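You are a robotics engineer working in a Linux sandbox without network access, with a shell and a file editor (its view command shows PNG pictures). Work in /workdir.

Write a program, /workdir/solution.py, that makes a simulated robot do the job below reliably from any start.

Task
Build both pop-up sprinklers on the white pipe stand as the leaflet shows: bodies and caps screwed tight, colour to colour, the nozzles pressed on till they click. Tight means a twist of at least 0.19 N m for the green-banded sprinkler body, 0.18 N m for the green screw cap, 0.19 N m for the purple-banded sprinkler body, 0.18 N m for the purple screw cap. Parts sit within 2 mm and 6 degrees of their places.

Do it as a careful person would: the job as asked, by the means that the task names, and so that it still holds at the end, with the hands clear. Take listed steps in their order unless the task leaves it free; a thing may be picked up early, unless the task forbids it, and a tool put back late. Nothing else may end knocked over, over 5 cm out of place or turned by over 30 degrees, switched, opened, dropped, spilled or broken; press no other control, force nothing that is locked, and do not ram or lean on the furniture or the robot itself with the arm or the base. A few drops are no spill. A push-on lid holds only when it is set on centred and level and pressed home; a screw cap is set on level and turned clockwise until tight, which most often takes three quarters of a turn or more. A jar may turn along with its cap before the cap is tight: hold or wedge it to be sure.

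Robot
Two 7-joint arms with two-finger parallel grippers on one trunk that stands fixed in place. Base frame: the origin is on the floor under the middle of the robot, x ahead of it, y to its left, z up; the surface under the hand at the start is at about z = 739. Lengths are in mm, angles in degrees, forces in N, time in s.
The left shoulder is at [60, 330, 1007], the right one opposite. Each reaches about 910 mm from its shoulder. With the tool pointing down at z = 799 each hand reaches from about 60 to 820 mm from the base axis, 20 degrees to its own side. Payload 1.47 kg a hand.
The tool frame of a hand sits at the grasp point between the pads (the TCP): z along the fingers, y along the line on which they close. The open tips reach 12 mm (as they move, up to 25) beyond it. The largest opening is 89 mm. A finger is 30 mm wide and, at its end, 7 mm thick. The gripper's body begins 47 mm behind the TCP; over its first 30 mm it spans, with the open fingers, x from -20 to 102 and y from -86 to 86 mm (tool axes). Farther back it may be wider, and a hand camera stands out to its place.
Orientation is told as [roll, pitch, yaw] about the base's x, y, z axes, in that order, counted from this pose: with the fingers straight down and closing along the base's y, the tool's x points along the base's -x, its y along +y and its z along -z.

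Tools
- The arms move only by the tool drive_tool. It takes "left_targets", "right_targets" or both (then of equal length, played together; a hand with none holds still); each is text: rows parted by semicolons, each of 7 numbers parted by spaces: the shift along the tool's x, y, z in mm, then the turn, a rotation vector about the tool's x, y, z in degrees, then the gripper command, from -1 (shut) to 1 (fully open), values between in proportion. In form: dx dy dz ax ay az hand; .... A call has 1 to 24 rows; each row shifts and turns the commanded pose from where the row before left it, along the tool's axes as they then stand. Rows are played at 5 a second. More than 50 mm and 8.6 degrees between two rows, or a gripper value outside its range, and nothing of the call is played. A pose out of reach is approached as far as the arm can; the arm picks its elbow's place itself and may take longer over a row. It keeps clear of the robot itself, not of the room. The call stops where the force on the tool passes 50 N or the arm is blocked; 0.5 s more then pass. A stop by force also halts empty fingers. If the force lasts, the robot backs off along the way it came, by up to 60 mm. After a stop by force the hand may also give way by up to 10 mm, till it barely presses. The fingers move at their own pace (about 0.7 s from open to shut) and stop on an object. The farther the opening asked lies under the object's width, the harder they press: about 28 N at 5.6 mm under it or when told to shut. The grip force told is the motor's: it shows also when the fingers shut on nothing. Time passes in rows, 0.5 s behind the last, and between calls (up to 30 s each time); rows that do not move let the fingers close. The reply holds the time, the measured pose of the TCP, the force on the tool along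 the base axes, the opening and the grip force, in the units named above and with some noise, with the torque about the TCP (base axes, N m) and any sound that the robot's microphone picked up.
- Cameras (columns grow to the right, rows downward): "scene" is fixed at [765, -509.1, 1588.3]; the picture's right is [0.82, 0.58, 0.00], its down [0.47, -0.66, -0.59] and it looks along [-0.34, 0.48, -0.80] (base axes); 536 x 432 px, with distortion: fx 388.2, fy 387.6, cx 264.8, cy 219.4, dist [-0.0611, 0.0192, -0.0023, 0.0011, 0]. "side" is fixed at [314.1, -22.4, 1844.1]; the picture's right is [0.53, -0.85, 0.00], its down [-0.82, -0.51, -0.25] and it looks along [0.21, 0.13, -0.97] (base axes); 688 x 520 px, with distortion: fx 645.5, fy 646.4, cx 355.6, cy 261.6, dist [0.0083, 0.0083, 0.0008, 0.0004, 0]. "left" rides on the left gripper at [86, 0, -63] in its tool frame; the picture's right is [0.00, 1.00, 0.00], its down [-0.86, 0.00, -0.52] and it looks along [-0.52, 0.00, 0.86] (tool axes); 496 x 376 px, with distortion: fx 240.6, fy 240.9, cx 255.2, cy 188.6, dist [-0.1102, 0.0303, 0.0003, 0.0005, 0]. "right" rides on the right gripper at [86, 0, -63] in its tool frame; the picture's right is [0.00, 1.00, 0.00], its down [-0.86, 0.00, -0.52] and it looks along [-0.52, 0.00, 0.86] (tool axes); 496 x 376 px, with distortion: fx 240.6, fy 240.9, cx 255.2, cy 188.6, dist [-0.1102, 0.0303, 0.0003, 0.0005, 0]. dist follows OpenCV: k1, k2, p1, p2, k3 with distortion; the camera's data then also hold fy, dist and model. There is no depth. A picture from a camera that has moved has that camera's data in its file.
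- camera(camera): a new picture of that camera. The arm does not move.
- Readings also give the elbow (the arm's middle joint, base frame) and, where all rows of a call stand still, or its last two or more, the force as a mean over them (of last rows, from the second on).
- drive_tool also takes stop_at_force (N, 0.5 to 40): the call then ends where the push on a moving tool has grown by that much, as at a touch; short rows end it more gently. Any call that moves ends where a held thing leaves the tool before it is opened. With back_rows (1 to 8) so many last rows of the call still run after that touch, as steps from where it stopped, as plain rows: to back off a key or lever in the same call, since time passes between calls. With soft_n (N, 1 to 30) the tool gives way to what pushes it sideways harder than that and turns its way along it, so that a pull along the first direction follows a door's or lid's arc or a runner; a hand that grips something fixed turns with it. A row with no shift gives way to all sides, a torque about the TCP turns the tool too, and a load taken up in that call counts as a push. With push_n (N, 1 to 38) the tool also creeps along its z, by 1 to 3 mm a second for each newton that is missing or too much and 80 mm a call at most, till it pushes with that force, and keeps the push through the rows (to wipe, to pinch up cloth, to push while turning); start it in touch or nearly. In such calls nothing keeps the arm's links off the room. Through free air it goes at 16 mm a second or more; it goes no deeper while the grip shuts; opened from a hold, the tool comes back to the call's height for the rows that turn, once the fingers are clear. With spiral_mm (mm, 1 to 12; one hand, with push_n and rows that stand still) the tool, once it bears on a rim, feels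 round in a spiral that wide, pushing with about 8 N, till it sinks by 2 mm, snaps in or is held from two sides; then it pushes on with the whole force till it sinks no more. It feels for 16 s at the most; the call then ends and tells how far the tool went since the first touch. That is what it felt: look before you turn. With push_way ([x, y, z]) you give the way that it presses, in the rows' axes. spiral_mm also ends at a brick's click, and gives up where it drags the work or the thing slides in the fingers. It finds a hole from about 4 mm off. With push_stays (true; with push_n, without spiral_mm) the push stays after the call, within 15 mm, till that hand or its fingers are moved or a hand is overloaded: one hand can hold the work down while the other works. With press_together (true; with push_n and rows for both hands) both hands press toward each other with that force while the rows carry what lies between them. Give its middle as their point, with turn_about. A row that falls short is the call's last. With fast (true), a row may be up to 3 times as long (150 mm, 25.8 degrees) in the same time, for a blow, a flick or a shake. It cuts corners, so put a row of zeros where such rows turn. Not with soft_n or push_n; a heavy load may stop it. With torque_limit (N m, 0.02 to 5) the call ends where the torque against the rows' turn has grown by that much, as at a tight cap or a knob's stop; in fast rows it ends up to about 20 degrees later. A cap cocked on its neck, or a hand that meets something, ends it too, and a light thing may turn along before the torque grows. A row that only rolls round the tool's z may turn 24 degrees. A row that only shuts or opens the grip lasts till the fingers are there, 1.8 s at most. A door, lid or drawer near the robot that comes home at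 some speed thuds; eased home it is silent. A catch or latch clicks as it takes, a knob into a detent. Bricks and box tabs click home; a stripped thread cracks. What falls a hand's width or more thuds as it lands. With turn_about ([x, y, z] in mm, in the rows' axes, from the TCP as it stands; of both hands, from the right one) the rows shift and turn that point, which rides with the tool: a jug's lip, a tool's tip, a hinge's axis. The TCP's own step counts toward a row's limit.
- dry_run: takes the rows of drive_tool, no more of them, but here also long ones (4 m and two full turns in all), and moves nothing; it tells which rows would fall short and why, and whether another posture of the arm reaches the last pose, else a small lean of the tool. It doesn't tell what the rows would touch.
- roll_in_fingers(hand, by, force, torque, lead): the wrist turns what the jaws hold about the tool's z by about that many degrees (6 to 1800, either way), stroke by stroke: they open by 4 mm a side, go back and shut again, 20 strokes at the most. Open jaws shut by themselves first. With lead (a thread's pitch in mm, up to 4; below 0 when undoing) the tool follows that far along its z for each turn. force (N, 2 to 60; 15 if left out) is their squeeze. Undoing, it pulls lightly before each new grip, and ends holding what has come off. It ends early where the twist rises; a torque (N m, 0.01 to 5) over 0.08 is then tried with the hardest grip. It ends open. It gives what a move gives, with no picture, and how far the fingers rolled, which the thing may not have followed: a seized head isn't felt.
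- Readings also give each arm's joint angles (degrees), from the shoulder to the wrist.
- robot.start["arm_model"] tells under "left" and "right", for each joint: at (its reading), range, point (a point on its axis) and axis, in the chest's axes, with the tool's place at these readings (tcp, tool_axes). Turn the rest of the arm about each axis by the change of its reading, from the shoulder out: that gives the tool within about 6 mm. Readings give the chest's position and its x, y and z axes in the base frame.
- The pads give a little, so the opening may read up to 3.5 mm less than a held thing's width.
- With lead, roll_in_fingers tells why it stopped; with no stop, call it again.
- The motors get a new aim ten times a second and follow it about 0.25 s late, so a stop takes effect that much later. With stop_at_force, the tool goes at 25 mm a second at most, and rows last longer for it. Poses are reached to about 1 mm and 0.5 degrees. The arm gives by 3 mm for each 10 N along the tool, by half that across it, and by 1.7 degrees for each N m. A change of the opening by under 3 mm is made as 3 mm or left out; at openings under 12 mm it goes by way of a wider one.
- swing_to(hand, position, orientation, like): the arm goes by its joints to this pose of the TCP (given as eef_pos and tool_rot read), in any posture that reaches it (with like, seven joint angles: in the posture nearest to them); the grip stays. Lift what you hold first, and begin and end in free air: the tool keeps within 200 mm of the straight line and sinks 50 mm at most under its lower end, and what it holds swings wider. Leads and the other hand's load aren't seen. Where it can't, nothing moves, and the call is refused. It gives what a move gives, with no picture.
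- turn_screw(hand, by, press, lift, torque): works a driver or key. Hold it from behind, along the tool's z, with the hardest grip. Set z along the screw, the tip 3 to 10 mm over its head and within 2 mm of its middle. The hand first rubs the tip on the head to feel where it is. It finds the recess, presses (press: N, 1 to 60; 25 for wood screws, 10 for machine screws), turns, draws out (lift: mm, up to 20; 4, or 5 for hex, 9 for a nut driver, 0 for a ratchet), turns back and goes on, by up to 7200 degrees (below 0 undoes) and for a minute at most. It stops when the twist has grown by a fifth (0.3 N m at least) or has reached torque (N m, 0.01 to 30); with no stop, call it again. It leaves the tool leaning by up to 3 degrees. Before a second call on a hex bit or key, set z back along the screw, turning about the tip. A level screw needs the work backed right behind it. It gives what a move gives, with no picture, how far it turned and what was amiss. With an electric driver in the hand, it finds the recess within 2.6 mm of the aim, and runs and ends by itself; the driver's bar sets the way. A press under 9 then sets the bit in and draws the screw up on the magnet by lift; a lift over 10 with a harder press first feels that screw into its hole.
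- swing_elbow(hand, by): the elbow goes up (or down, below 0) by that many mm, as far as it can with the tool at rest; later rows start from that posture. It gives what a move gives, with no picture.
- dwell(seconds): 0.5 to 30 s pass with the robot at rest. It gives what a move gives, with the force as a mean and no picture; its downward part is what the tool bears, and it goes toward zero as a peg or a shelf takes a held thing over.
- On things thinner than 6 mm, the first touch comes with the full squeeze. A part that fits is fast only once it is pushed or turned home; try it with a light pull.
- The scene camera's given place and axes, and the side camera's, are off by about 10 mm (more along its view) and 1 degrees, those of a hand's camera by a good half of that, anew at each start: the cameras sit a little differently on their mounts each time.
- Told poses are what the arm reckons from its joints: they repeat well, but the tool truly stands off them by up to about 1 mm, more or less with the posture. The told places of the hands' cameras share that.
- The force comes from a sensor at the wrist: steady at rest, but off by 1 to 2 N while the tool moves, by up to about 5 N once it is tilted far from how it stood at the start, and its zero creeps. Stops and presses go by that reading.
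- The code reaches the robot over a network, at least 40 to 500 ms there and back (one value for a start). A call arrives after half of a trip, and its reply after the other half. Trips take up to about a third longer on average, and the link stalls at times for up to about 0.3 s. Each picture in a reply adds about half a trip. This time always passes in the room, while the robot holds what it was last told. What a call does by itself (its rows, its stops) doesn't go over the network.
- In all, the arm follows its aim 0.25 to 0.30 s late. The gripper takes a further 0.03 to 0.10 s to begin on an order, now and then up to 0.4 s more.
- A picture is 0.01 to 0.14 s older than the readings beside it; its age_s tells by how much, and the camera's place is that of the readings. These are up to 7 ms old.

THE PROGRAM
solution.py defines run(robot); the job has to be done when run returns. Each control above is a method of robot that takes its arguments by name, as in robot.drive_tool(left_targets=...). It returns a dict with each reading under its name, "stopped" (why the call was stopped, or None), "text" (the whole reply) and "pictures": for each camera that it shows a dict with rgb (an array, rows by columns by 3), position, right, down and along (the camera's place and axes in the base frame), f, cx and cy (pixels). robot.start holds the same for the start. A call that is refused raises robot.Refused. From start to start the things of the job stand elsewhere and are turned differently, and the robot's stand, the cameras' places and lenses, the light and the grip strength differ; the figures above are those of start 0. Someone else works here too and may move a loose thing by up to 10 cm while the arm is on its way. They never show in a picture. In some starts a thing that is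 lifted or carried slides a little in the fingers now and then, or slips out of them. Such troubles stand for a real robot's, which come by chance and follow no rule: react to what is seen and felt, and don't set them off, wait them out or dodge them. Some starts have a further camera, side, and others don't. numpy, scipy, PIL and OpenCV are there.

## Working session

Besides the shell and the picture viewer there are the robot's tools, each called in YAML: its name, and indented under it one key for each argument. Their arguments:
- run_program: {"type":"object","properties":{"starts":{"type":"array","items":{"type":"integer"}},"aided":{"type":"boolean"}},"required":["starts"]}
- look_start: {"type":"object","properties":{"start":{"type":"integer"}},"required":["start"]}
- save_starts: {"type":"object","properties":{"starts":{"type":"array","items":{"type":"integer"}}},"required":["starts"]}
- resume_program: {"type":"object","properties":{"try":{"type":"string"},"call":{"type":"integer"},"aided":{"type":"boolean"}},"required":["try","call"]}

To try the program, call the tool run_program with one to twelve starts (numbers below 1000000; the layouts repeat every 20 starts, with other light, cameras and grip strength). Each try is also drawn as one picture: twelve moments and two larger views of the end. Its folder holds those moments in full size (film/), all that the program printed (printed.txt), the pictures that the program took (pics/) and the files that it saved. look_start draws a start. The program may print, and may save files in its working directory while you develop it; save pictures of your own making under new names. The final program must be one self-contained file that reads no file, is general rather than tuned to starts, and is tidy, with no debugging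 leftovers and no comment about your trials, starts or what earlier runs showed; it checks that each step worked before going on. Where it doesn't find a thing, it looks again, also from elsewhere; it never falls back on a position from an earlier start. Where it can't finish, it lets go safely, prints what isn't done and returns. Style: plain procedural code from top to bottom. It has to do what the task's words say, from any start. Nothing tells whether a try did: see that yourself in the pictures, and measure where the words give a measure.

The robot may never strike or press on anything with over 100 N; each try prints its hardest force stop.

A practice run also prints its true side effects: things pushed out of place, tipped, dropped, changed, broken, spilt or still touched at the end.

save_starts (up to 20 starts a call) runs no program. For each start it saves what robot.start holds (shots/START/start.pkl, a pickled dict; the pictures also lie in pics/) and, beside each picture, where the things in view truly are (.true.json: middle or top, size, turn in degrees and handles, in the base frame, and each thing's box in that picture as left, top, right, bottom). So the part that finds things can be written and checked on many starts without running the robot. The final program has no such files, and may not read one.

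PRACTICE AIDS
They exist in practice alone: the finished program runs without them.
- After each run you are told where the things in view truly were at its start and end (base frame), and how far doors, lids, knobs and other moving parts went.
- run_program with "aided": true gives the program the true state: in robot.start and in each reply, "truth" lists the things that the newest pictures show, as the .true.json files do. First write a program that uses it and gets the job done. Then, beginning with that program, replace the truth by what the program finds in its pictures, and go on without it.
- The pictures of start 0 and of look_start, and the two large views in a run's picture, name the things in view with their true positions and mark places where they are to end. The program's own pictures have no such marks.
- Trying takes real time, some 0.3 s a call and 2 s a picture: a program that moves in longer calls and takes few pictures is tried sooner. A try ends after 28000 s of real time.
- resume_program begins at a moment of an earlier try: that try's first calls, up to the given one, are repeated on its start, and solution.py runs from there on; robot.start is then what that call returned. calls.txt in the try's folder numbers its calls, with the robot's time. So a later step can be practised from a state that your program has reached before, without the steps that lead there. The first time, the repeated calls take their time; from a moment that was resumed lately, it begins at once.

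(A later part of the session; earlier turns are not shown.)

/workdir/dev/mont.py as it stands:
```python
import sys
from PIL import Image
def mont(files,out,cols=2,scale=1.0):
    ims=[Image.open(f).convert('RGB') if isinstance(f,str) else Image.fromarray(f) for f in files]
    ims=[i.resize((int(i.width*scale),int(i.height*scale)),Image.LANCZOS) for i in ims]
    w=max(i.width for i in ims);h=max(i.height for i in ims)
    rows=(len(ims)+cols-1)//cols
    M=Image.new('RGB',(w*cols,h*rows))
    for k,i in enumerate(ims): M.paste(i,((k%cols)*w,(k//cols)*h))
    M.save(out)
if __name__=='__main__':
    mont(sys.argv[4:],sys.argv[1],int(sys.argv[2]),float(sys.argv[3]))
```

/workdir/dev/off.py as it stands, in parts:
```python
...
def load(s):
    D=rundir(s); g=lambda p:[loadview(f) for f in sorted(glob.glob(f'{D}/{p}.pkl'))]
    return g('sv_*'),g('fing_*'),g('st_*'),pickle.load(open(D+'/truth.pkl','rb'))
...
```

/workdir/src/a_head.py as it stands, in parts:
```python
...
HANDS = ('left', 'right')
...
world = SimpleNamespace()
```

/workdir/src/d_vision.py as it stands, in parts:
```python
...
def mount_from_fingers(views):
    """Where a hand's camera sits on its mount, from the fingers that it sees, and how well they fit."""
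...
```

View /workdir/start0/pics/000_side.png

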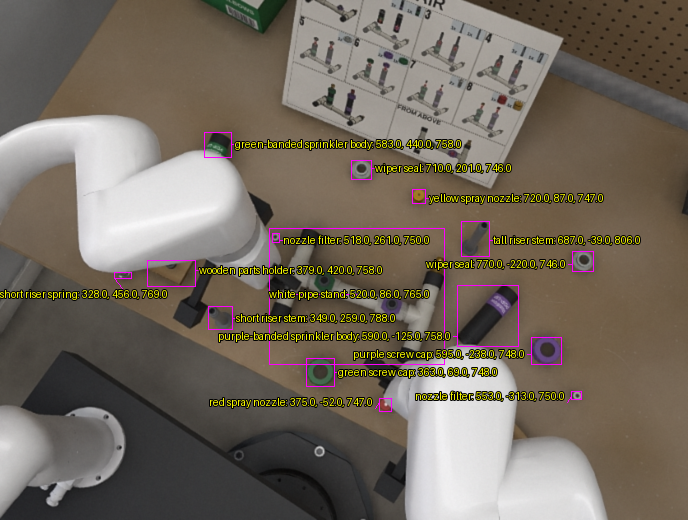

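```bash
cd /workdir && cat dev/e4.py dev/e5.py dev/e6.py dev/e7.py dev/e8.py dev/e9.py | cut -c1-260
```

```text
def run(robot):
    init(robot); park('left'); park('right')
    h='left'; Z=739
    swing('right',[500,-130,1000],ori(90,90)); rep('right')
    C=np.array([500,-73,1014.])
    def show(name,off,views=((-90,31),(-90,100))):
        for i,(yw,tl) in enumerate(views):
            R=ori(yw,tl); p=C-R@off
            if swing(h,p+[0,60,20],R): move(h,p,R,settle=2); rep(h,name); snap('right',f'{name}{i}'); snap('left',f'own_{name}{i}'); move(h,p+[0,60,20],R)
    for name,xy,zt,w,off,yaw in [('seal',[709.9,200.9],8.6,24,26,60),('cap',[362.7,68.3],7,46,22,0),('fil',[518,260.7],16,13,30,-75),('noz',[720.2,86],9,21,25,30),('spring',[328,456],45,22,40,-10)]:
        p,R=pick(h,xy,Z+zt,w,yaw,hi=900); show(name,[0,0,off]); putback(h,p,R,w,hi=900)
    p,R=pick(h,[349,258.6],Z+80,17); show('stem',[0,0,75],((-90,31),)); show('stemb',[0,0,100],((-90,100),)); putback(h,p,R,17)
    a=np.array([np.cos(np.radians(14)),np.sin(np.radians(14)),0]); R=ori(14,50)
    c=np.array([583,440,Z+18.5])-a*22; p=c-R[:,2]*8+[0,0,5]
    swing(h,p+[0,0,150],R); grip(h,65); move(h,p+[0,0,20],R); move(h,p,R,step=4,stop_at_force=5); rep(h); grip(h,0); rep(h); move(h,p+[0,0,150],R,step=20); rep(h)
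    bot=R.T@(c+a*64.5-p); print(bot)
    show('body',bot,((-90,-9),(-90,65)))
    R2=ori(14,-40); p2=np.array([583,440,Z])-R2@bot
    putback(h,p2,R2,45); 
    for i,(yw,tl) in enumerate([(14,0),(14,31),(-80,10)]):
        R=ori(yw,tl); swing(h,np.array([583,440,Z+125])-R@[0,0,0]-ori(yw,0)@[tl*1.4,0,0],R); snap(h,f'bodytop{i}')
def run(robot):
    init(robot); park('left'); park('right')
    h='left'; Z=739
    a=np.array([np.cos(np.radians(14)),np.sin(np.radians(14)),0]); R=ori(14,50)
    c=np.array([583,440,Z+18.5])-a*22; p=c-R[:,2]*8+[0,0,5]
    swing(h,p+[0,0,150],R); grip(h,65); move(h,p+[0,0,20],R); move(h,p,R,step=4,stop_at_force=5); where('green-b'); grip(h,0); rep(h); move(h,p+[0,0,100],R,step=20); rep(h)
    bot=R.T@(c+a*64.5-p); print(bot)
    R2=ori(14,-40); p2=np.array([520,440,Z])-R2@bot
    move(h,p2+[0,0,40],R2)
    putback(h,p2,R2,45,hi=870)
    t=where('green-b')
    p,R=pick(h,t['centre'],Z+85-25,37,yaw=0,hi=900)
    G=np.array([492.3,141.4]); az=azim(h,G); R=ori(az+150,0); z0=p[2]+53
    swing(h,np.r_[G,z0+30],R); precise(h,np.r_[G,z0+3],R); snap(h,'above')
    move(h,np.r_[G,z0-12],R,step=1.5,stop_at_force=5); rep(h,'touch'); print(z0)
    play(h,[np.zeros(6)]*3,push_n=6); rep(h,'push')
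    for i in range(7):
        r=play(h,[np.r_[0,0,0,0,0,14]]*3,push_n=6,torque_limit=0.25); rep(h,'turn')
        if r['stopped']: break
    where('green-b'); where('white')
def run(robot):
    init(robot); h='left'
    for k in range(4):
        grip(h,50); rep(h,'open'); where('green-b')
        play(h,[np.r_[0,0,0,0,0,-21]]*14); rep(h,'back'); grip(h,0); rep(h,'shut')
        for i in range(7):
            r=play(h,[np.r_[0,0,0,0,0,14]]*3,push_n=6,torque_limit=0.25); rep(h,'turn')
            if r['stopped']: break
        where('green-b'); where('white')
        if r['stopped']: break
    upd(robot.dwell(seconds=1)); rep(h,'dwell')
    for i in range(12):
        r=play(h,[np.r_[0,0,0,0,0,1.5]]*2,push_n=10); rep(h,'more')
    where('green-b'); where('white')
def run(robot):
    init(robot); h='left'; Z=739
    grip(h,60); move(h,pose(h)[0]+[0,0,120])
    G=np.array([493,145.]); BT=[(18.4,16.5,-30,0)]
    off=pick2(h,'short riser stem',[(15,0,1,3),(8.3,0,3,92),(7,4.8,92,99)],80,17,-14,1000)
    G,R=present(h,off,G,Z+127,BT,'bodytop',-23,1000)
    lower(h,off,G,Z+45,R,step=4); grip(h,40); move(h,pose(h)[0]+[0,0,25]); t=where('short riser stem',c=h); snap(h,'stem_in'); move(h,pose(h)[0]+[0,0,60])
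    top=t['foot_top_z'][1]; ST=[(8.3,0,-15,-7),(7,4.8,-7,0)]
    off=pick2(h,'short riser spring',[(11.2,9.4,58.5,59.5)],52,22,-10,1000)
    G2,R=present(h,off,G,top,ST,'stemtop',-23,1000)
    lower(h,off,G2,top-20,R); lower(h,off,G2,Z+127+2-52,R,step=4);  grip(h,40); move(h,pose(h)[0]+[0,0,35]); where('short riser spring',c=h); snap(h,'spring_in'); move(h,pose(h)[0]+[0,0,40])
    off=pick2(h,'wiper seal',[(18,0,6,8),(12,8.9,8,14)],9,24,60,960,[710,201],50)
    G2,R=present(h,off,G,top,ST,'stemtop2',-23,960)
    lower(h,off,G2,top-14,R); lower(h,off,G,Z+116,R); grip(h,45); move(h,pose(h)[0]+[0,0,35]); where('wiper',G,c=h); snap(h,'seal_in'); move(h,pose(h)[0]+[0,0,20])
    off=pick2(h,'green screw',[(22.75,0,.5,15.8),(21.06,12.53,17.9,18)],3,46,0,960)
    G2,R=present(h,off,G,top,ST,'stemtop3',127,960,30)
    lower(h,off,G,Z+110,R); 
    for i in range(7):
        r=play(h,[np.r_[0,0,0,0,0,14]]*3,push_n=6,torque_limit=0.1); rep(h,'turn')
        if r['stopped']: break
    where('green screw'); where('white')
def run(robot):
    init(robot); h='left'; Z=739
    G=np.array([492.3,145.3]); off=np.array([.43,.38,34.4]); R=ori(-23,0); top=896; ST=[(8.3,0,-15,-7),(7,4.8,-7,0)]
    brief(h,'start',34.4)
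    for i in range(4):
        play(h,[np.r_[0,0,2,0,0,0]]); brief(h,'step',34.4)
    for i in range(8):
        play(h,[np.r_[0,0,0,0,0,8]]*2); brief(h,'twist',34.4)
    where('short riser stem',c=h)
    if pose(h)[0][2]-34.4>Z+131.5:
      for d in ([1.5,0],[-3,0],[1.5,1.5],[0,-3],[0,1.5]):
        play(h,[np.r_[d,0,0,0,0]]); brief(h,'side',34.4)
    for i in range(6):
        play(h,[np.r_[0,0,2,0,0,0]]); brief(h,'step',34.4)
    where('wiper',G,c=h); where('short riser stem',c=h)
def run(robot):
    init(robot); h='left'; Z=739
    G=np.array([492.5,145.3]); R=ori(-23,0); top=896; ST=[(8.3,0,-15,-7),(7,4.8,-7,0)]
    brief(h,'start',34.4)
    play(h,[np.r_[0,0,-8,0,0,0]]); brief(h,'eased',34.4)
    grip(h,45); move(h,pose(h)[0]+[0,0,45]); where('wiper',G,c=h); snap(h,'seal_in'); move(h,pose(h)[0]+[0,0,30])
    off=pick2(h,'green screw',[(22.75,0,.5,15.8),(21.06,12.53,17.9,18)],3,46,0,960)
    G2,R=present(h,off,G,top,ST+[(18,0,-30,-28),(12,8.9,-28,-22)],'stemtop3',127,960,30)
    lower(h,off,G2,Z+110,R); zo=off[2]
    tight=False
    for k in range(6):
        play(h,[np.r_[0,0,3,0,0,0]]); brief(h,'press',zo)
        for i in range(7):
            r=play(h,[np.r_[0,0,.07,0,0,14]]*3,torque_limit=0.12); brief(h,'turn',zo)
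            if r['stopped']: tight=True; break
        if tight: break
        play(h,[np.r_[0,0,-3,0,0,0]]); grip(h,56); brief(h,'open',zo); play(h,[np.r_[0,0,0,0,0,-21]]*14); precise(h,np.r_[G2,pose(h)[0][2]],R,.6); grip(h,0); brief(h,'shut',zo)
    for i in range(20):
        play(h,[np.r_[0,0,0,0,0,1]]*2); brief(h,'slow',zo)
        if S.last[h+'_ft_torque'][2]>.3: break
    where('green screw',c=h); where('white',c=h); where('green-b',c=h)
    grip(h,56); brief(h,'open',zo); move(h,pose(h)[0]+[0,0,55]); snap(h,'cap_on'); where('green screw',c=h); move(h,pose(h)[0]+[0,0,30])
    off=pick2(h,'nozzle filter',[(6.7,3.15,20.5,22)],14,13.3,0,960,[518,261],40); zo=off[2]
    ST2=ST+[(22.75,0,-39.5,-24.2),(21.06,12.53,-22.1,-22)]
    G2,R=present(h,off,G,top,ST2,'stemtop4',-23,960,30)
    lower(h,off,G2,top-12,R); grip(h,30); brief(h,'open',zo); move(h,pose(h)[0]+[0,0,15]); snap(h,'fil_in'); where('nozzle filter',G,c=h); move(h,pose(h)[0]+[0,0,30])
    off=pick2(h,'yellow',[(10.45,0,0,15.6),(9.5,2.25,16.9,17)],4,21,-90,960,None,40); zo=off[2]
    G2,R=present(h,off,G,top,ST2,'stemtop5',-23,960,30)
    lower(h,off,G2,top-14,R)
    for i in range(24):
        play(h,[np.r_[0,0,1,0,0,0]]); brief(h,'press',zo)
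        if S.last[h+'_ft_force'][2]>36: break
    where('yellow',c=h);
    for i in range(16):
        play(h,[np.r_[0,0,-2,0,0,0]]); brief(h,'pull',zo)
        if S.last[h+'_ft_force'][2]<-2: break
    grip(h,40); move(h,pose(h)[0]+[0,0,25]); snap(h,'noz_on'); where('yellow',c=h); where('short riser stem',c=h)
```

```bash
cd /workdir && cat runs/013_start0/printed.txt | cut -c1-200 | head -120; ls runs/013_start0 runs/006_start0
```

```text
start b [492.9 145.1 121.3] r [0.0, 0.5, 156.6] F [-3.8, 1.4, 19.6] T [0.14, 0.12, 0.0] 24.0  
eased b [492.4 145.3 121.3] r [0.0, 0.3, 156.6] F [2.7, -1.7, 5.2] T [0.09, 0.0, 0.0] 24.0  
   truth wiper seal [493.0, 145.0, 868.0] 62.0 0 [861.0, 875.0]
   truth green screw cap [363.0, 69.0, 748.0] 111.0 0 [739.0, 757.0]
   truth green screw cap [363.0, 69.0, 748.0] 111.0 0 [739.0, 757.0]
   see green_screw [363.  69.] [362.59  68.22] [0.2  0.89]
  precise 4 [-0.1  0.   0.2]
gripped t 274.4 p [362.8, 68.1, 765.0] r [0.0, 0.4, -179.8] F [0.3, -0.3, 0.3] T [0.04, 0.05, 0.0] w 45.2 27.6  
   off [-0.39 -0.12 26.  ]
posture differs [ 34.   1. -11. 118.   0.  62. 150.] [23.4, 0.3, -0.4, 117.8, 0.0, 61.6, 149.9]
   see stemtop3 [492.5 145.3] [492.96 144.84] [0.49 0.56]
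  precise 7 [ 0.  -1.1 -0.1]
lower t 293.6 p [493.3, 145.7, 891.1] r [0.0, 0.0, -53.1] F [0.4, -0.2, 0.6] T [0.02, 0.06, 0.02] w 44.4 26.0 stopped in row 19 (left hand): the force on the tool changed by as much as was asked; the 
   bottom at [0.5 0.5] 126.1
press b [493.3 145.6 126. ] r [0.0, 0.0, -53.1] F [-2.0, 0.9, 6.0] T [0.0, 0.15, 0.03] 44.4  
turn b [493.6 145.7 125.6] r [-0.1, 0.0, -94.9] F [-0.4, 1.2, 5.5] T [0.1, 0.12, 0.03] 44.4  
turn b [493.7 145.6 125.5] r [0.0, 0.0, -137.3] F [1.0, -0.1, 4.7] T [0.08, 0.11, 0.03] 44.4  
turn b [493.7 145.4 125.2] r [-0.1, 0.1, -178.9] F [1.0, -0.3, 4.6] T [0.1, 0.1, 0.03] 44.4  
turn b [493.6 145.5 124.7] r [-0.1, 0.1, 138.8] F [-0.8, -0.1, 5.1] T [0.01, 0.12, 0.03] 44.4  
turn b [493.4 145.4 124.4] r [-0.1, 0.1, 97.0] F [-0.6, -0.8, 5.0] T [0.12, 0.14, 0.03] 44.4  
turn b [493.4 145.2 124.2] r [0.0, -0.1, 54.9] F [-1.3, -0.9, 5.2] T [-0.05, 0.04, 0.02] 44.4  
turn b [493.2 145.4 123.9] r [-0.1, -0.1, 12.7] F [-1.1, -0.3, 4.8] T [-0.14, 0.01, 0.02] 44.4  
open b [492.5 146.2 123.8] r [-0.1, 0.0, 12.7] F [0.3, -0.1, 0.4] T [0.02, 0.04, -0.01] 55.9  
  precise 1 [-0.5  0.1  0.1]
shut b [493.5 144.9 124. ] r [-0.1, 0.0, -53.1] F [1.2, 0.5, 0.1] T [0.02, 0.02, 0.01] 45.2  
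press b [493.6 144.9 123.9] r [-0.1, 0.0, -53.1] F [0.5, 2.2, 5.1] T [0.01, 0.21, 0.01] 45.2  
turn b [493.1 144.7 123.6] r [-0.5, 0.1, -95.1] F [-1.6, 1.0, 5.4] T [0.11, 0.16, 0.03] 45.2  
turn b [492.2 144.8 122.9] r [-0.5, -0.1, -137.0] F [-1.6, 0.9, 5.8] T [0.3, 0.2, 0.03] 45.2  
turn b [492.  145.3 122.6] r [-0.5, -0.2, -179.1] F [-3.6, 2.8, 6.6] T [0.4, 0.0, 0.03] 45.2  
turn b [492.3 146.  122.4] r [-0.5, -0.4, 138.9] F [-2.0, 3.9, 5.7] T [0.27, -0.14, 0.03] 45.2  
turn b [492.8 146.4 122. ] r [-0.5, -0.2, 97.1] F [-2.2, 3.7, 5.4] T [0.14, -0.21, 0.02] 45.2  
turn b [493.4 146.2 121.5] r [-0.3, -0.2, 55.0] F [0.1, 3.6, 3.1] T [-0.04, -0.26, 0.03] 45.2  
turn b [493.5 145.6 121.1] r [-0.2, 0.0, 13.1] F [0.2, 2.4, 3.4] T [-0.2, -0.06, 0.02] 45.2  
open b [492.5 144.5 122.3] r [0.0, 0.1, 13.0] F [0.0, -0.1, 0.2] T [0.02, 0.0, 0.0] 56.4  
  precise 0 [-0.4 -0.2  0. ]
shut b [492.8 144.  122. ] r [-0.1, 0.1, -53.2] F [-1.8, -2.0, 0.7] T [0.06, 0.05, 0.0] 45.6  
press b [492.7 144.  121.9] r [0.0, 0.1, -53.2] F [-4.1, -2.0, 5.5] T [0.05, 0.06, 0.02] 45.6  
turn b [491.8 144.  121.7] r [-0.1, 0.0, -95.3] F [-6.4, -1.2, 6.5] T [-0.05, 0.28, 0.03] 45.6  
turn b [491.9 144.6 121.6] r [-0.2, -0.1, -137.0] F [-5.3, -1.0, 5.6] T [0.03, 0.17, 0.04] 45.6  
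turn b [492.8 146.3 120.7] r [0.1, 0.2, -179.1] F [-4.2, 1.3, 5.7] T [0.02, 0.05, 0.02] 45.6  
turn b [492.7 146.8 120.2] r [0.1, 0.0, 139.1] F [-3.5, 3.3, 4.3] T [-0.03, 0.1, 0.02] 45.6  
turn b [493.7 147.2 119.9] r [0.2, -0.1, 97.1] F [-0.4, 2.6, 3.3] T [0.04, 0.15, 0.03] 45.6  
turn b [494.6 147.2 119.6] r [0.3, -0.2, 55.1] F [-0.3, 1.4, 3.5] T [0.13, 0.08, 0.02] 45.6  
turn b [494.9 146.1 119. ] r [0.3, -0.3, 12.9] F [2.3, 0.7, 3.5] T [0.08, 0.11, 0.03] 45.6  
open b [493.2 145.3 119.8] r [-0.1, -0.1, 12.8] F [0.1, -0.1, 0.4] T [0.03, 0.02, 0.0] 55.9  
  precise 1 [-0.5 -0.2  0.1]
shut b [493.2 144.5 119.9] r [0.0, 0.0, -53.2] F [-2.0, -1.8, 0.2] T [0.06, 0.08, 0.0] 46.1  
press b [492.6 144.1 120. ] r [0.1, 0.0, -53.2] F [-4.5, 0.1, 5.3] T [0.1, 0.04, -0.01] 46.1  
turn b [492.4 144.1 119.8] r [0.0, -0.1, -95.0] F [-5.7, -0.6, 6.2] T [-0.03, 0.2, 0.03] 46.1  
turn b [492.6 144.8 119.9] r [-0.1, -0.3, -137.1] F [-6.1, 1.2, 7.2] T [0.02, 0.21, 0.04] 46.1  
turn b [492.8 145.9 119.3] r [0.2, 0.3, -179.0] F [-7.1, 2.7, 8.1] T [-0.11, 0.11, 0.02] 46.1  
turn b [493.2 147.  118.4] r [0.0, 0.0, 139.2] F [-5.6, 3.7, 6.7] T [0.04, 0.0, 0.03] 46.1  
turn b [494.7 146.5 117.9] r [-0.1, -0.1, 106.1] F [0.6, -1.7, -0.1] T [0.02, -0.01, -0.22] 45.6 stopped in row 3 (left hand): the torque grew by the amount asked; the 
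slow b [493.9 147.5 118.1] r [-0.2, 0.0, 105.1] F [-0.3, -0.8, 0.0] T [-0.02, -0.03, 0.34] 45.6  
   truth green screw cap [494.0, 148.0, 865.0] -129.0 0 [856.0, 874.0]
   truth white pipe stand [522.0, 93.0, 765.0] -77.0 0 [739.0, 792.0]
   truth green-banded sprinkler body [494.0, 148.0, 824.0] 146.0 0 [781.0, 866.0]
open b [493.9 147.5 118.1] r [-0.3, 0.0, 104.6] F [-0.1, -0.1, -0.1] T [0.02, -0.01, 0.01] 55.9  
   truth green screw cap [494.0, 148.0, 865.0] -129.0 0 [856.0, 874.0]
   truth nozzle filter [518.0, 261.0, 750.0] -48.0 0 [739.0, 761.0]
posture differs [ 43.  -1. -34. 119.  -1.  62.   9.] [1.1, -0.7, 7.4, 118.8, 0.2, 61.9, 8.6]
   truth nozzle filter [518.0, 261.0, 750.0] -48.0 0 [739.0, 761.0]
   see nozzle_filter [518. 261.] [517.97 260.83] [0.19 0.97]
  precise 7 [-0.2 -0.5 -0.5]
gripped t 375.1 p [518.2, 261.3, 778.4] r [0.2, 0.1, 179.9] F [-0.1, -0.4, 0.0] T [0.07, -0.01, -0.01] w 13.3 27.8  
   off [-0.3   0.34 39.4 ]
posture differs [ 37.   0. -14. 117.   0.  63.  -0.] [8.6, 0.4, 14.5, 116.8, 0.0, 62.9, 0.1]
   see stemtop4 [492.5 145.3] [493.77 147.75] [0.5  0.67]
  precise 7 [-0.2  0.3 -0.3]
lower t 390.5 p [494.3, 148.3, 923.1] r [0.1, 0.0, 157.0] F [-0.3, -0.3, 0.6] T [0.05, 0.0, 0.01] w 13.3 27.9  
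   bottom at [0.1 0.3] 144.7
open b [494.3 148.3 144.7] r [0.1, 0.0, 157.0] F [0.1, -0.2, 0.4] T [0.05, 0.02, 0.0] 29.6  
   truth nozzle filter [493.0, 148.0, 887.0] -75.0 0 [876.0, 898.0]
   truth yellow spray nozzle [720.0, 87.0, 747.0] 92.0 0 [739.0, 756.0]
NO IK left [720.  87. 960.]
   truth yellow spray nozzle [720.0, 87.0, 747.0] 92.0 0 [739.0, 756.0]
   see yellow [720.  87.] [720.46  86.81] [0.41 0.8 ]
  precise 2 [-0.1 -0.1 -0.2]
gripped t 402.3 p [720.6, 86.9, 768.1] r [0.1, 0.2, 90.1] F [-0.3, -0.2, 0.1] T [0.03, -0.03, 0.0] w 20.7 27.9  
   off [-1.00e-02  9.00e-02  2.91e+01]
   see stemtop5 [492.5 145.3] [493.21 147.88] [0.7  0.51]
  precise 7 [0.2 0.8 0.6]
lower t 418.2 p [493.1, 147.1, 924.2] r [-0.1, 0.1, 156.9] F [0.2, 0.0, -0.9] T [0.02, 0.04, 0.0] w 20.7 27.9 stopped in row 4 (left hand): the force on the tool changed by as much as was asked; the c
   bottom at [-0.1 -0.8] 156.1
press b [493.1 147.1 156.1] r [-0.1, 0.1, 156.9] F [-0.2, 0.0, -0.2] T [0.03, 0.04, 0.0] 20.7  
press b [493.1 147.1 156.1] r [-0.1, 0.1, 156.9] F [-0.6, 0.0, 2.2] T [0.07, 0.05, -0.01] 20.7  
press b [493.1 147.1 156.1] r [-0.1, 0.1, 156.9] F [-1.0, 0.5, 4.4] T [0.06, 0.08, -0.01] 20.7  
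press b [493.2 147.1 156. ] r [-0.1, 0.1, 156.9] F [-1.9, 1.0, 6.1] T [0.05, 0.1, 0.0] 20.7  
press b [493.2 147.1 155.8] r [-0.1, 0.1, 156.9] F [-2.6, 1.2, 7.5] T [0.08, 0.13, 0.0] 20.7  
press b [493.1 147.2 155.8] r [-0.1, 0.1, 156.9] F [-3.5, 1.7, 9.4] T [0.07, 0.14, 0.0] 20.7  
press b [493.1 147.3 155.6] r [-0.1, 0.3, 156.9] F [-3.1, 0.4, 10.5] T [0.1, 0.12, 0.0] 20.7  
press b [493.4 147.  154.6] r [-0.1, 0.2, 156.9] F [-4.4, 1.7, 11.2] T [0.13, 0.18, 0.0] 20.7  
press b [493.4 147.1 154.6] r [-0.1, 0.3, 156.9] F [-3.8, 1.2, 12.3] T [0.05, 0.16, 0.01] 20.7  
press b [493.4 147.1 154.6] r [-0.1, 0.3, 156.9] F [-3.9, 1.0, 12.7] T [0.09, 0.13, 0.0] 20.7  
press b [493.4 147.1 154.4] r [-0.1, 0.3, 156.9] F [-4.4, 1.2, 13.8] T [0.08, 0.16, 0.0] 20.7  
press b [493.3 147.3 153.9] r [-0.1, 0.4, 156.9] F [-5.2, 1.6, 16.0] T [0.08, 0.19, 0.0] 20.7  
press b [493.4 147.3 153.5] r [-0.1, 0.4, 156.9] F [-5.7, 1.8, 17.2] T [0.1, 0.21, 0.01] 20.7  
press b [493.7 147.1 150.4] r [-0.1, 0.4, 156.9] F [-3.4, 0.7, 13.3] T [0.07, 0.11, 0.0] 20.7  ['heard: snap']
press b [493.8 147.1 150.4] r [-0.1, 0.4, 156.9] F [-5.1, 1.4, 16.0] T [0.07, 0.13, 0.01] 20.7  
press b [493.8 147.1 150.4] r [-0.1, 0.4, 156.9] F [-5.3, 1.3, 16.2] T [0.08, 0.11, 0.0] 20.7  
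press b [493.9 147.1 150.2] r [-0.1, 0.4, 156.9] F [-5.9, 2.0, 17.7] T [0.04, 0.13, 0.0] 20.7  
press b [494.  147.1 150.1] r [-0.1, 0.4, 156.9] F [-6.4, 1.9, 19.5] T [0.11, 0.19, 0.01] 20.7  
press b [494.1 146.9 150.1] r [-0.1, 0.5, 157.0] F [-6.2, 3.1, 20.8] T [0.13, 0.15, 0.01] 20.7  
press b [494.2 146.8 149.8] r [-0.2, 0.6, 157.0] F [-6.8, 3.4, 22.2] T [0.14, 0.16, 0.02] 20.7  
press b [494.3 146.7 149.8] r [-0.2, 0.6, 157.0] F [-8.0, 4.0, 24.6] T [0.13, 0.17, 0.02] 20.7  
press b [494.3 146.8 149.7] r [-0.1, 0.8, 157.0] F [-7.5, 2.9, 25.5] T [0.14, 0.16, 0.03] 20.7  
press b [494.4 146.7 149.3] r [-0.1, 0.9, 157.0] F [-8.3, 3.5, 26.2] T [0.08, 0.11, 0.03] 20.7  
press b [495.5 146.5 146.7] r [-0.1, 0.9, 157.1] F [-4.5, 2.0, 22.9] T [0.06, 0.2, 0.08] 20.7  
   truth yellow spray nozzle [495.0, 147.0, 898.0] 158.0 1 [889.0, 906.0]
pull b [495.6 146.5 146.4] r [-0.1, 0.8, 157.1] F [-5.1, 2.1, 20.9] T [0.04, 0.08, 0.06] 20.7  
pull b [495.6 146.5 146.4] r [-0.1, 0.8, 157.1] F [-3.4, 1.1, 17.2] T [0.06, 0.06, 0.06] 20.7  
pull b [495.6 146.5 146.4] r [-0.1, 0.7, 157.1] F [-1.7, 0.4, 13.8] T [0.03, 0.01, 0.06] 20.7  
pull b [495.6 146.5 146.4] r [-0.1, 0.7, 157.0] F [-0.1, -0.5, 9.8] T [0.02, -0.04, 0.05] 20.7  
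pull b [495.5 146.6 146.4] r [-0.1, 0.7, 157.0] F [1.4, -1.2, 6.5] T [-0.01, -0.11, 0.05] 20.7  
pull b [495.4 146.6 146.4] r [-0.1, 0.7, 157.0] F [3.3, -1.8, 2.9] T [-0.06, -0.14, 0.03] 20.7  
pull b [494.4 147.1 146.5] r [-0.1, 0.5, 157.0] F [2.4, -1.5, 0.4] T [-0.05, -0.17, 0.04] 20.7  
pull b [492.6 147.6 146.9] r [-0.2, 0.2, 157.1] F [0.5, -0.5, -3.1] T [0.03, -0.08, 0.06] 20.7  
   truth yellow spray nozzle [492.0, 148.0, 898.0] 158.0 2 [889.0, 907.0]
   truth short riser stem [491.0, 149.0, 847.0] 159.0 1 [797.0, 896.0]
runs/006_start0:
bodytop0.pkl
bodytop1.pkl
bodytop2.pkl
calls.txt
cap0.pkl
cap1.pkl
fil0.pkl
fil1.pkl
film
film.png
noz0.pkl
noz1.pkl
own_cap0.pkl
own_cap1.pkl
own_fil0.pkl
own_fil1.pkl
own_noz0.pkl
own_noz1.pkl
own_seal0.pkl
own_seal1.pkl
own_spring0.pkl
own_spring1.pkl
own_stem0.pkl
own_stemb0.pkl
pics
printed.txt
seal0.pkl
seal1.pkl
solution.py
spring0.pkl
spring1.pkl
stem0.pkl
stemb0.pkl

runs/013_start0:
calls.txt
cap_on.pkl
fil_in.pkl
film
film.png
green_screw.pkl
green_screw_fit.png
noz_on.pkl
nozzle_filter.pkl
nozzle_filter_fit.png
pics
printed.txt
seal_in.pkl
solution.py
stemtop3.pkl
stemtop3_fit.png
stemtop4.pkl
stemtop4_fit.png
stemtop5.pkl
stemtop5_fit.png
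yellow.pkl
yellow_fit.png
```

```bash
cd /workdir && df -h . | tail -1; du -sh runs; ls runs/016_start42/pics | head -8; cat runs/016_start42/pics/$(ls runs/016_start42/pics | grep json | tail -1); tail -5 runs/016_start42/calls.txt | cut -c1-200; cat > /tmp/q.py <<'E'
exec(open('/workdir/dev/off.py').read())
for s in (42,43,45,46,47,48,49,52,55,56):
    sv,fg,st,T=load(s); world.mount={h:np.zeros(6) for h in HANDS}
    print(s,[round(mount_from_fingers([sv[6*i],fg[i]])[1],2) for i in range(2)],[(t['name'],t['size']) for t in T if not any(k in t['name'] for k in ('sprinkler','riser','seal','cap','nozzle','holder','stand'))])
E
python3 /tmp/q.py
```

```text
/dev/vda        252G  2.2G   79G   3% /
757M	runs
000_left.json
000_left.png
000_right.json
000_right.png
000_scene.json
000_scene.png
000_side.json
000_side.png
{"position": [467.6, 213.0, 924.0], "right": [0.2201, 0.9755, 0.0103], "down": [0.8294, -0.1927, 0.5245], "along": [0.5135, -0.107, -0.8514], "f": 240.6, "cx": 255.2, "cy": 188.6, "fy": 240.9, "dist": [-0.1102, 0.0303, 0.0003, 0.0005, 0], "model": "radial", "age_s": 0.039}95 193.6 s dwell
96 194.0 s camera
97 195.9 s drive_tool
98 201.7 s drive_tool
99 204.0 s drive_tool
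42 [np.float32(0.98), np.float32(0.99)] [('leaflet', [420.0, 193.0, 265.0])]
43 [np.float32(0.99), np.float32(0.99)] [('leaflet', [420.0, 193.0, 265.0])]
45 [np.float32(1.0), np.float32(0.98)] [('leaflet', [420.0, 193.0, 265.0])]
46 [np.float32(0.97), np.float32(0.99)] [('elbow box', [160.0, 110.0, 80.0]), ('leaflet', [420.0, 193.0, 265.0])]
47 [np.float32(1.0), np.float32(1.0)] [('elbow box', [160.0, 110.0, 80.0]), ('leaflet', [420.0, 193.0, 265.0])]
48 [np.float32(0.97), np.float32(0.96)] [('elbow box', [160.0, 110.0, 80.0]), ('leaflet', [420.0, 193.0, 265.0])]
49 [np.float32(0.98), np.float32(0.95)] [('leaflet', [420.0, 193.0, 265.0])]
52 [np.float32(0.98), np.float32(0.96)] [('elbow box', [160.0, 110.0, 80.0]), ('leaflet', [420.0, 193.0, 265.0])]
55 [np.float32(0.99), np.float32(0.97)] [('leaflet', [420.0, 193.0, 265.0])]
56 [np.float32(0.99), np.float32(0.98)] [('elbow box', [160.0, 110.0, 80.0]), ('leaflet', [420.0, 193.0, 265.0]), ('saddle clip box', [120.0, 90.0, 60.0])]
```

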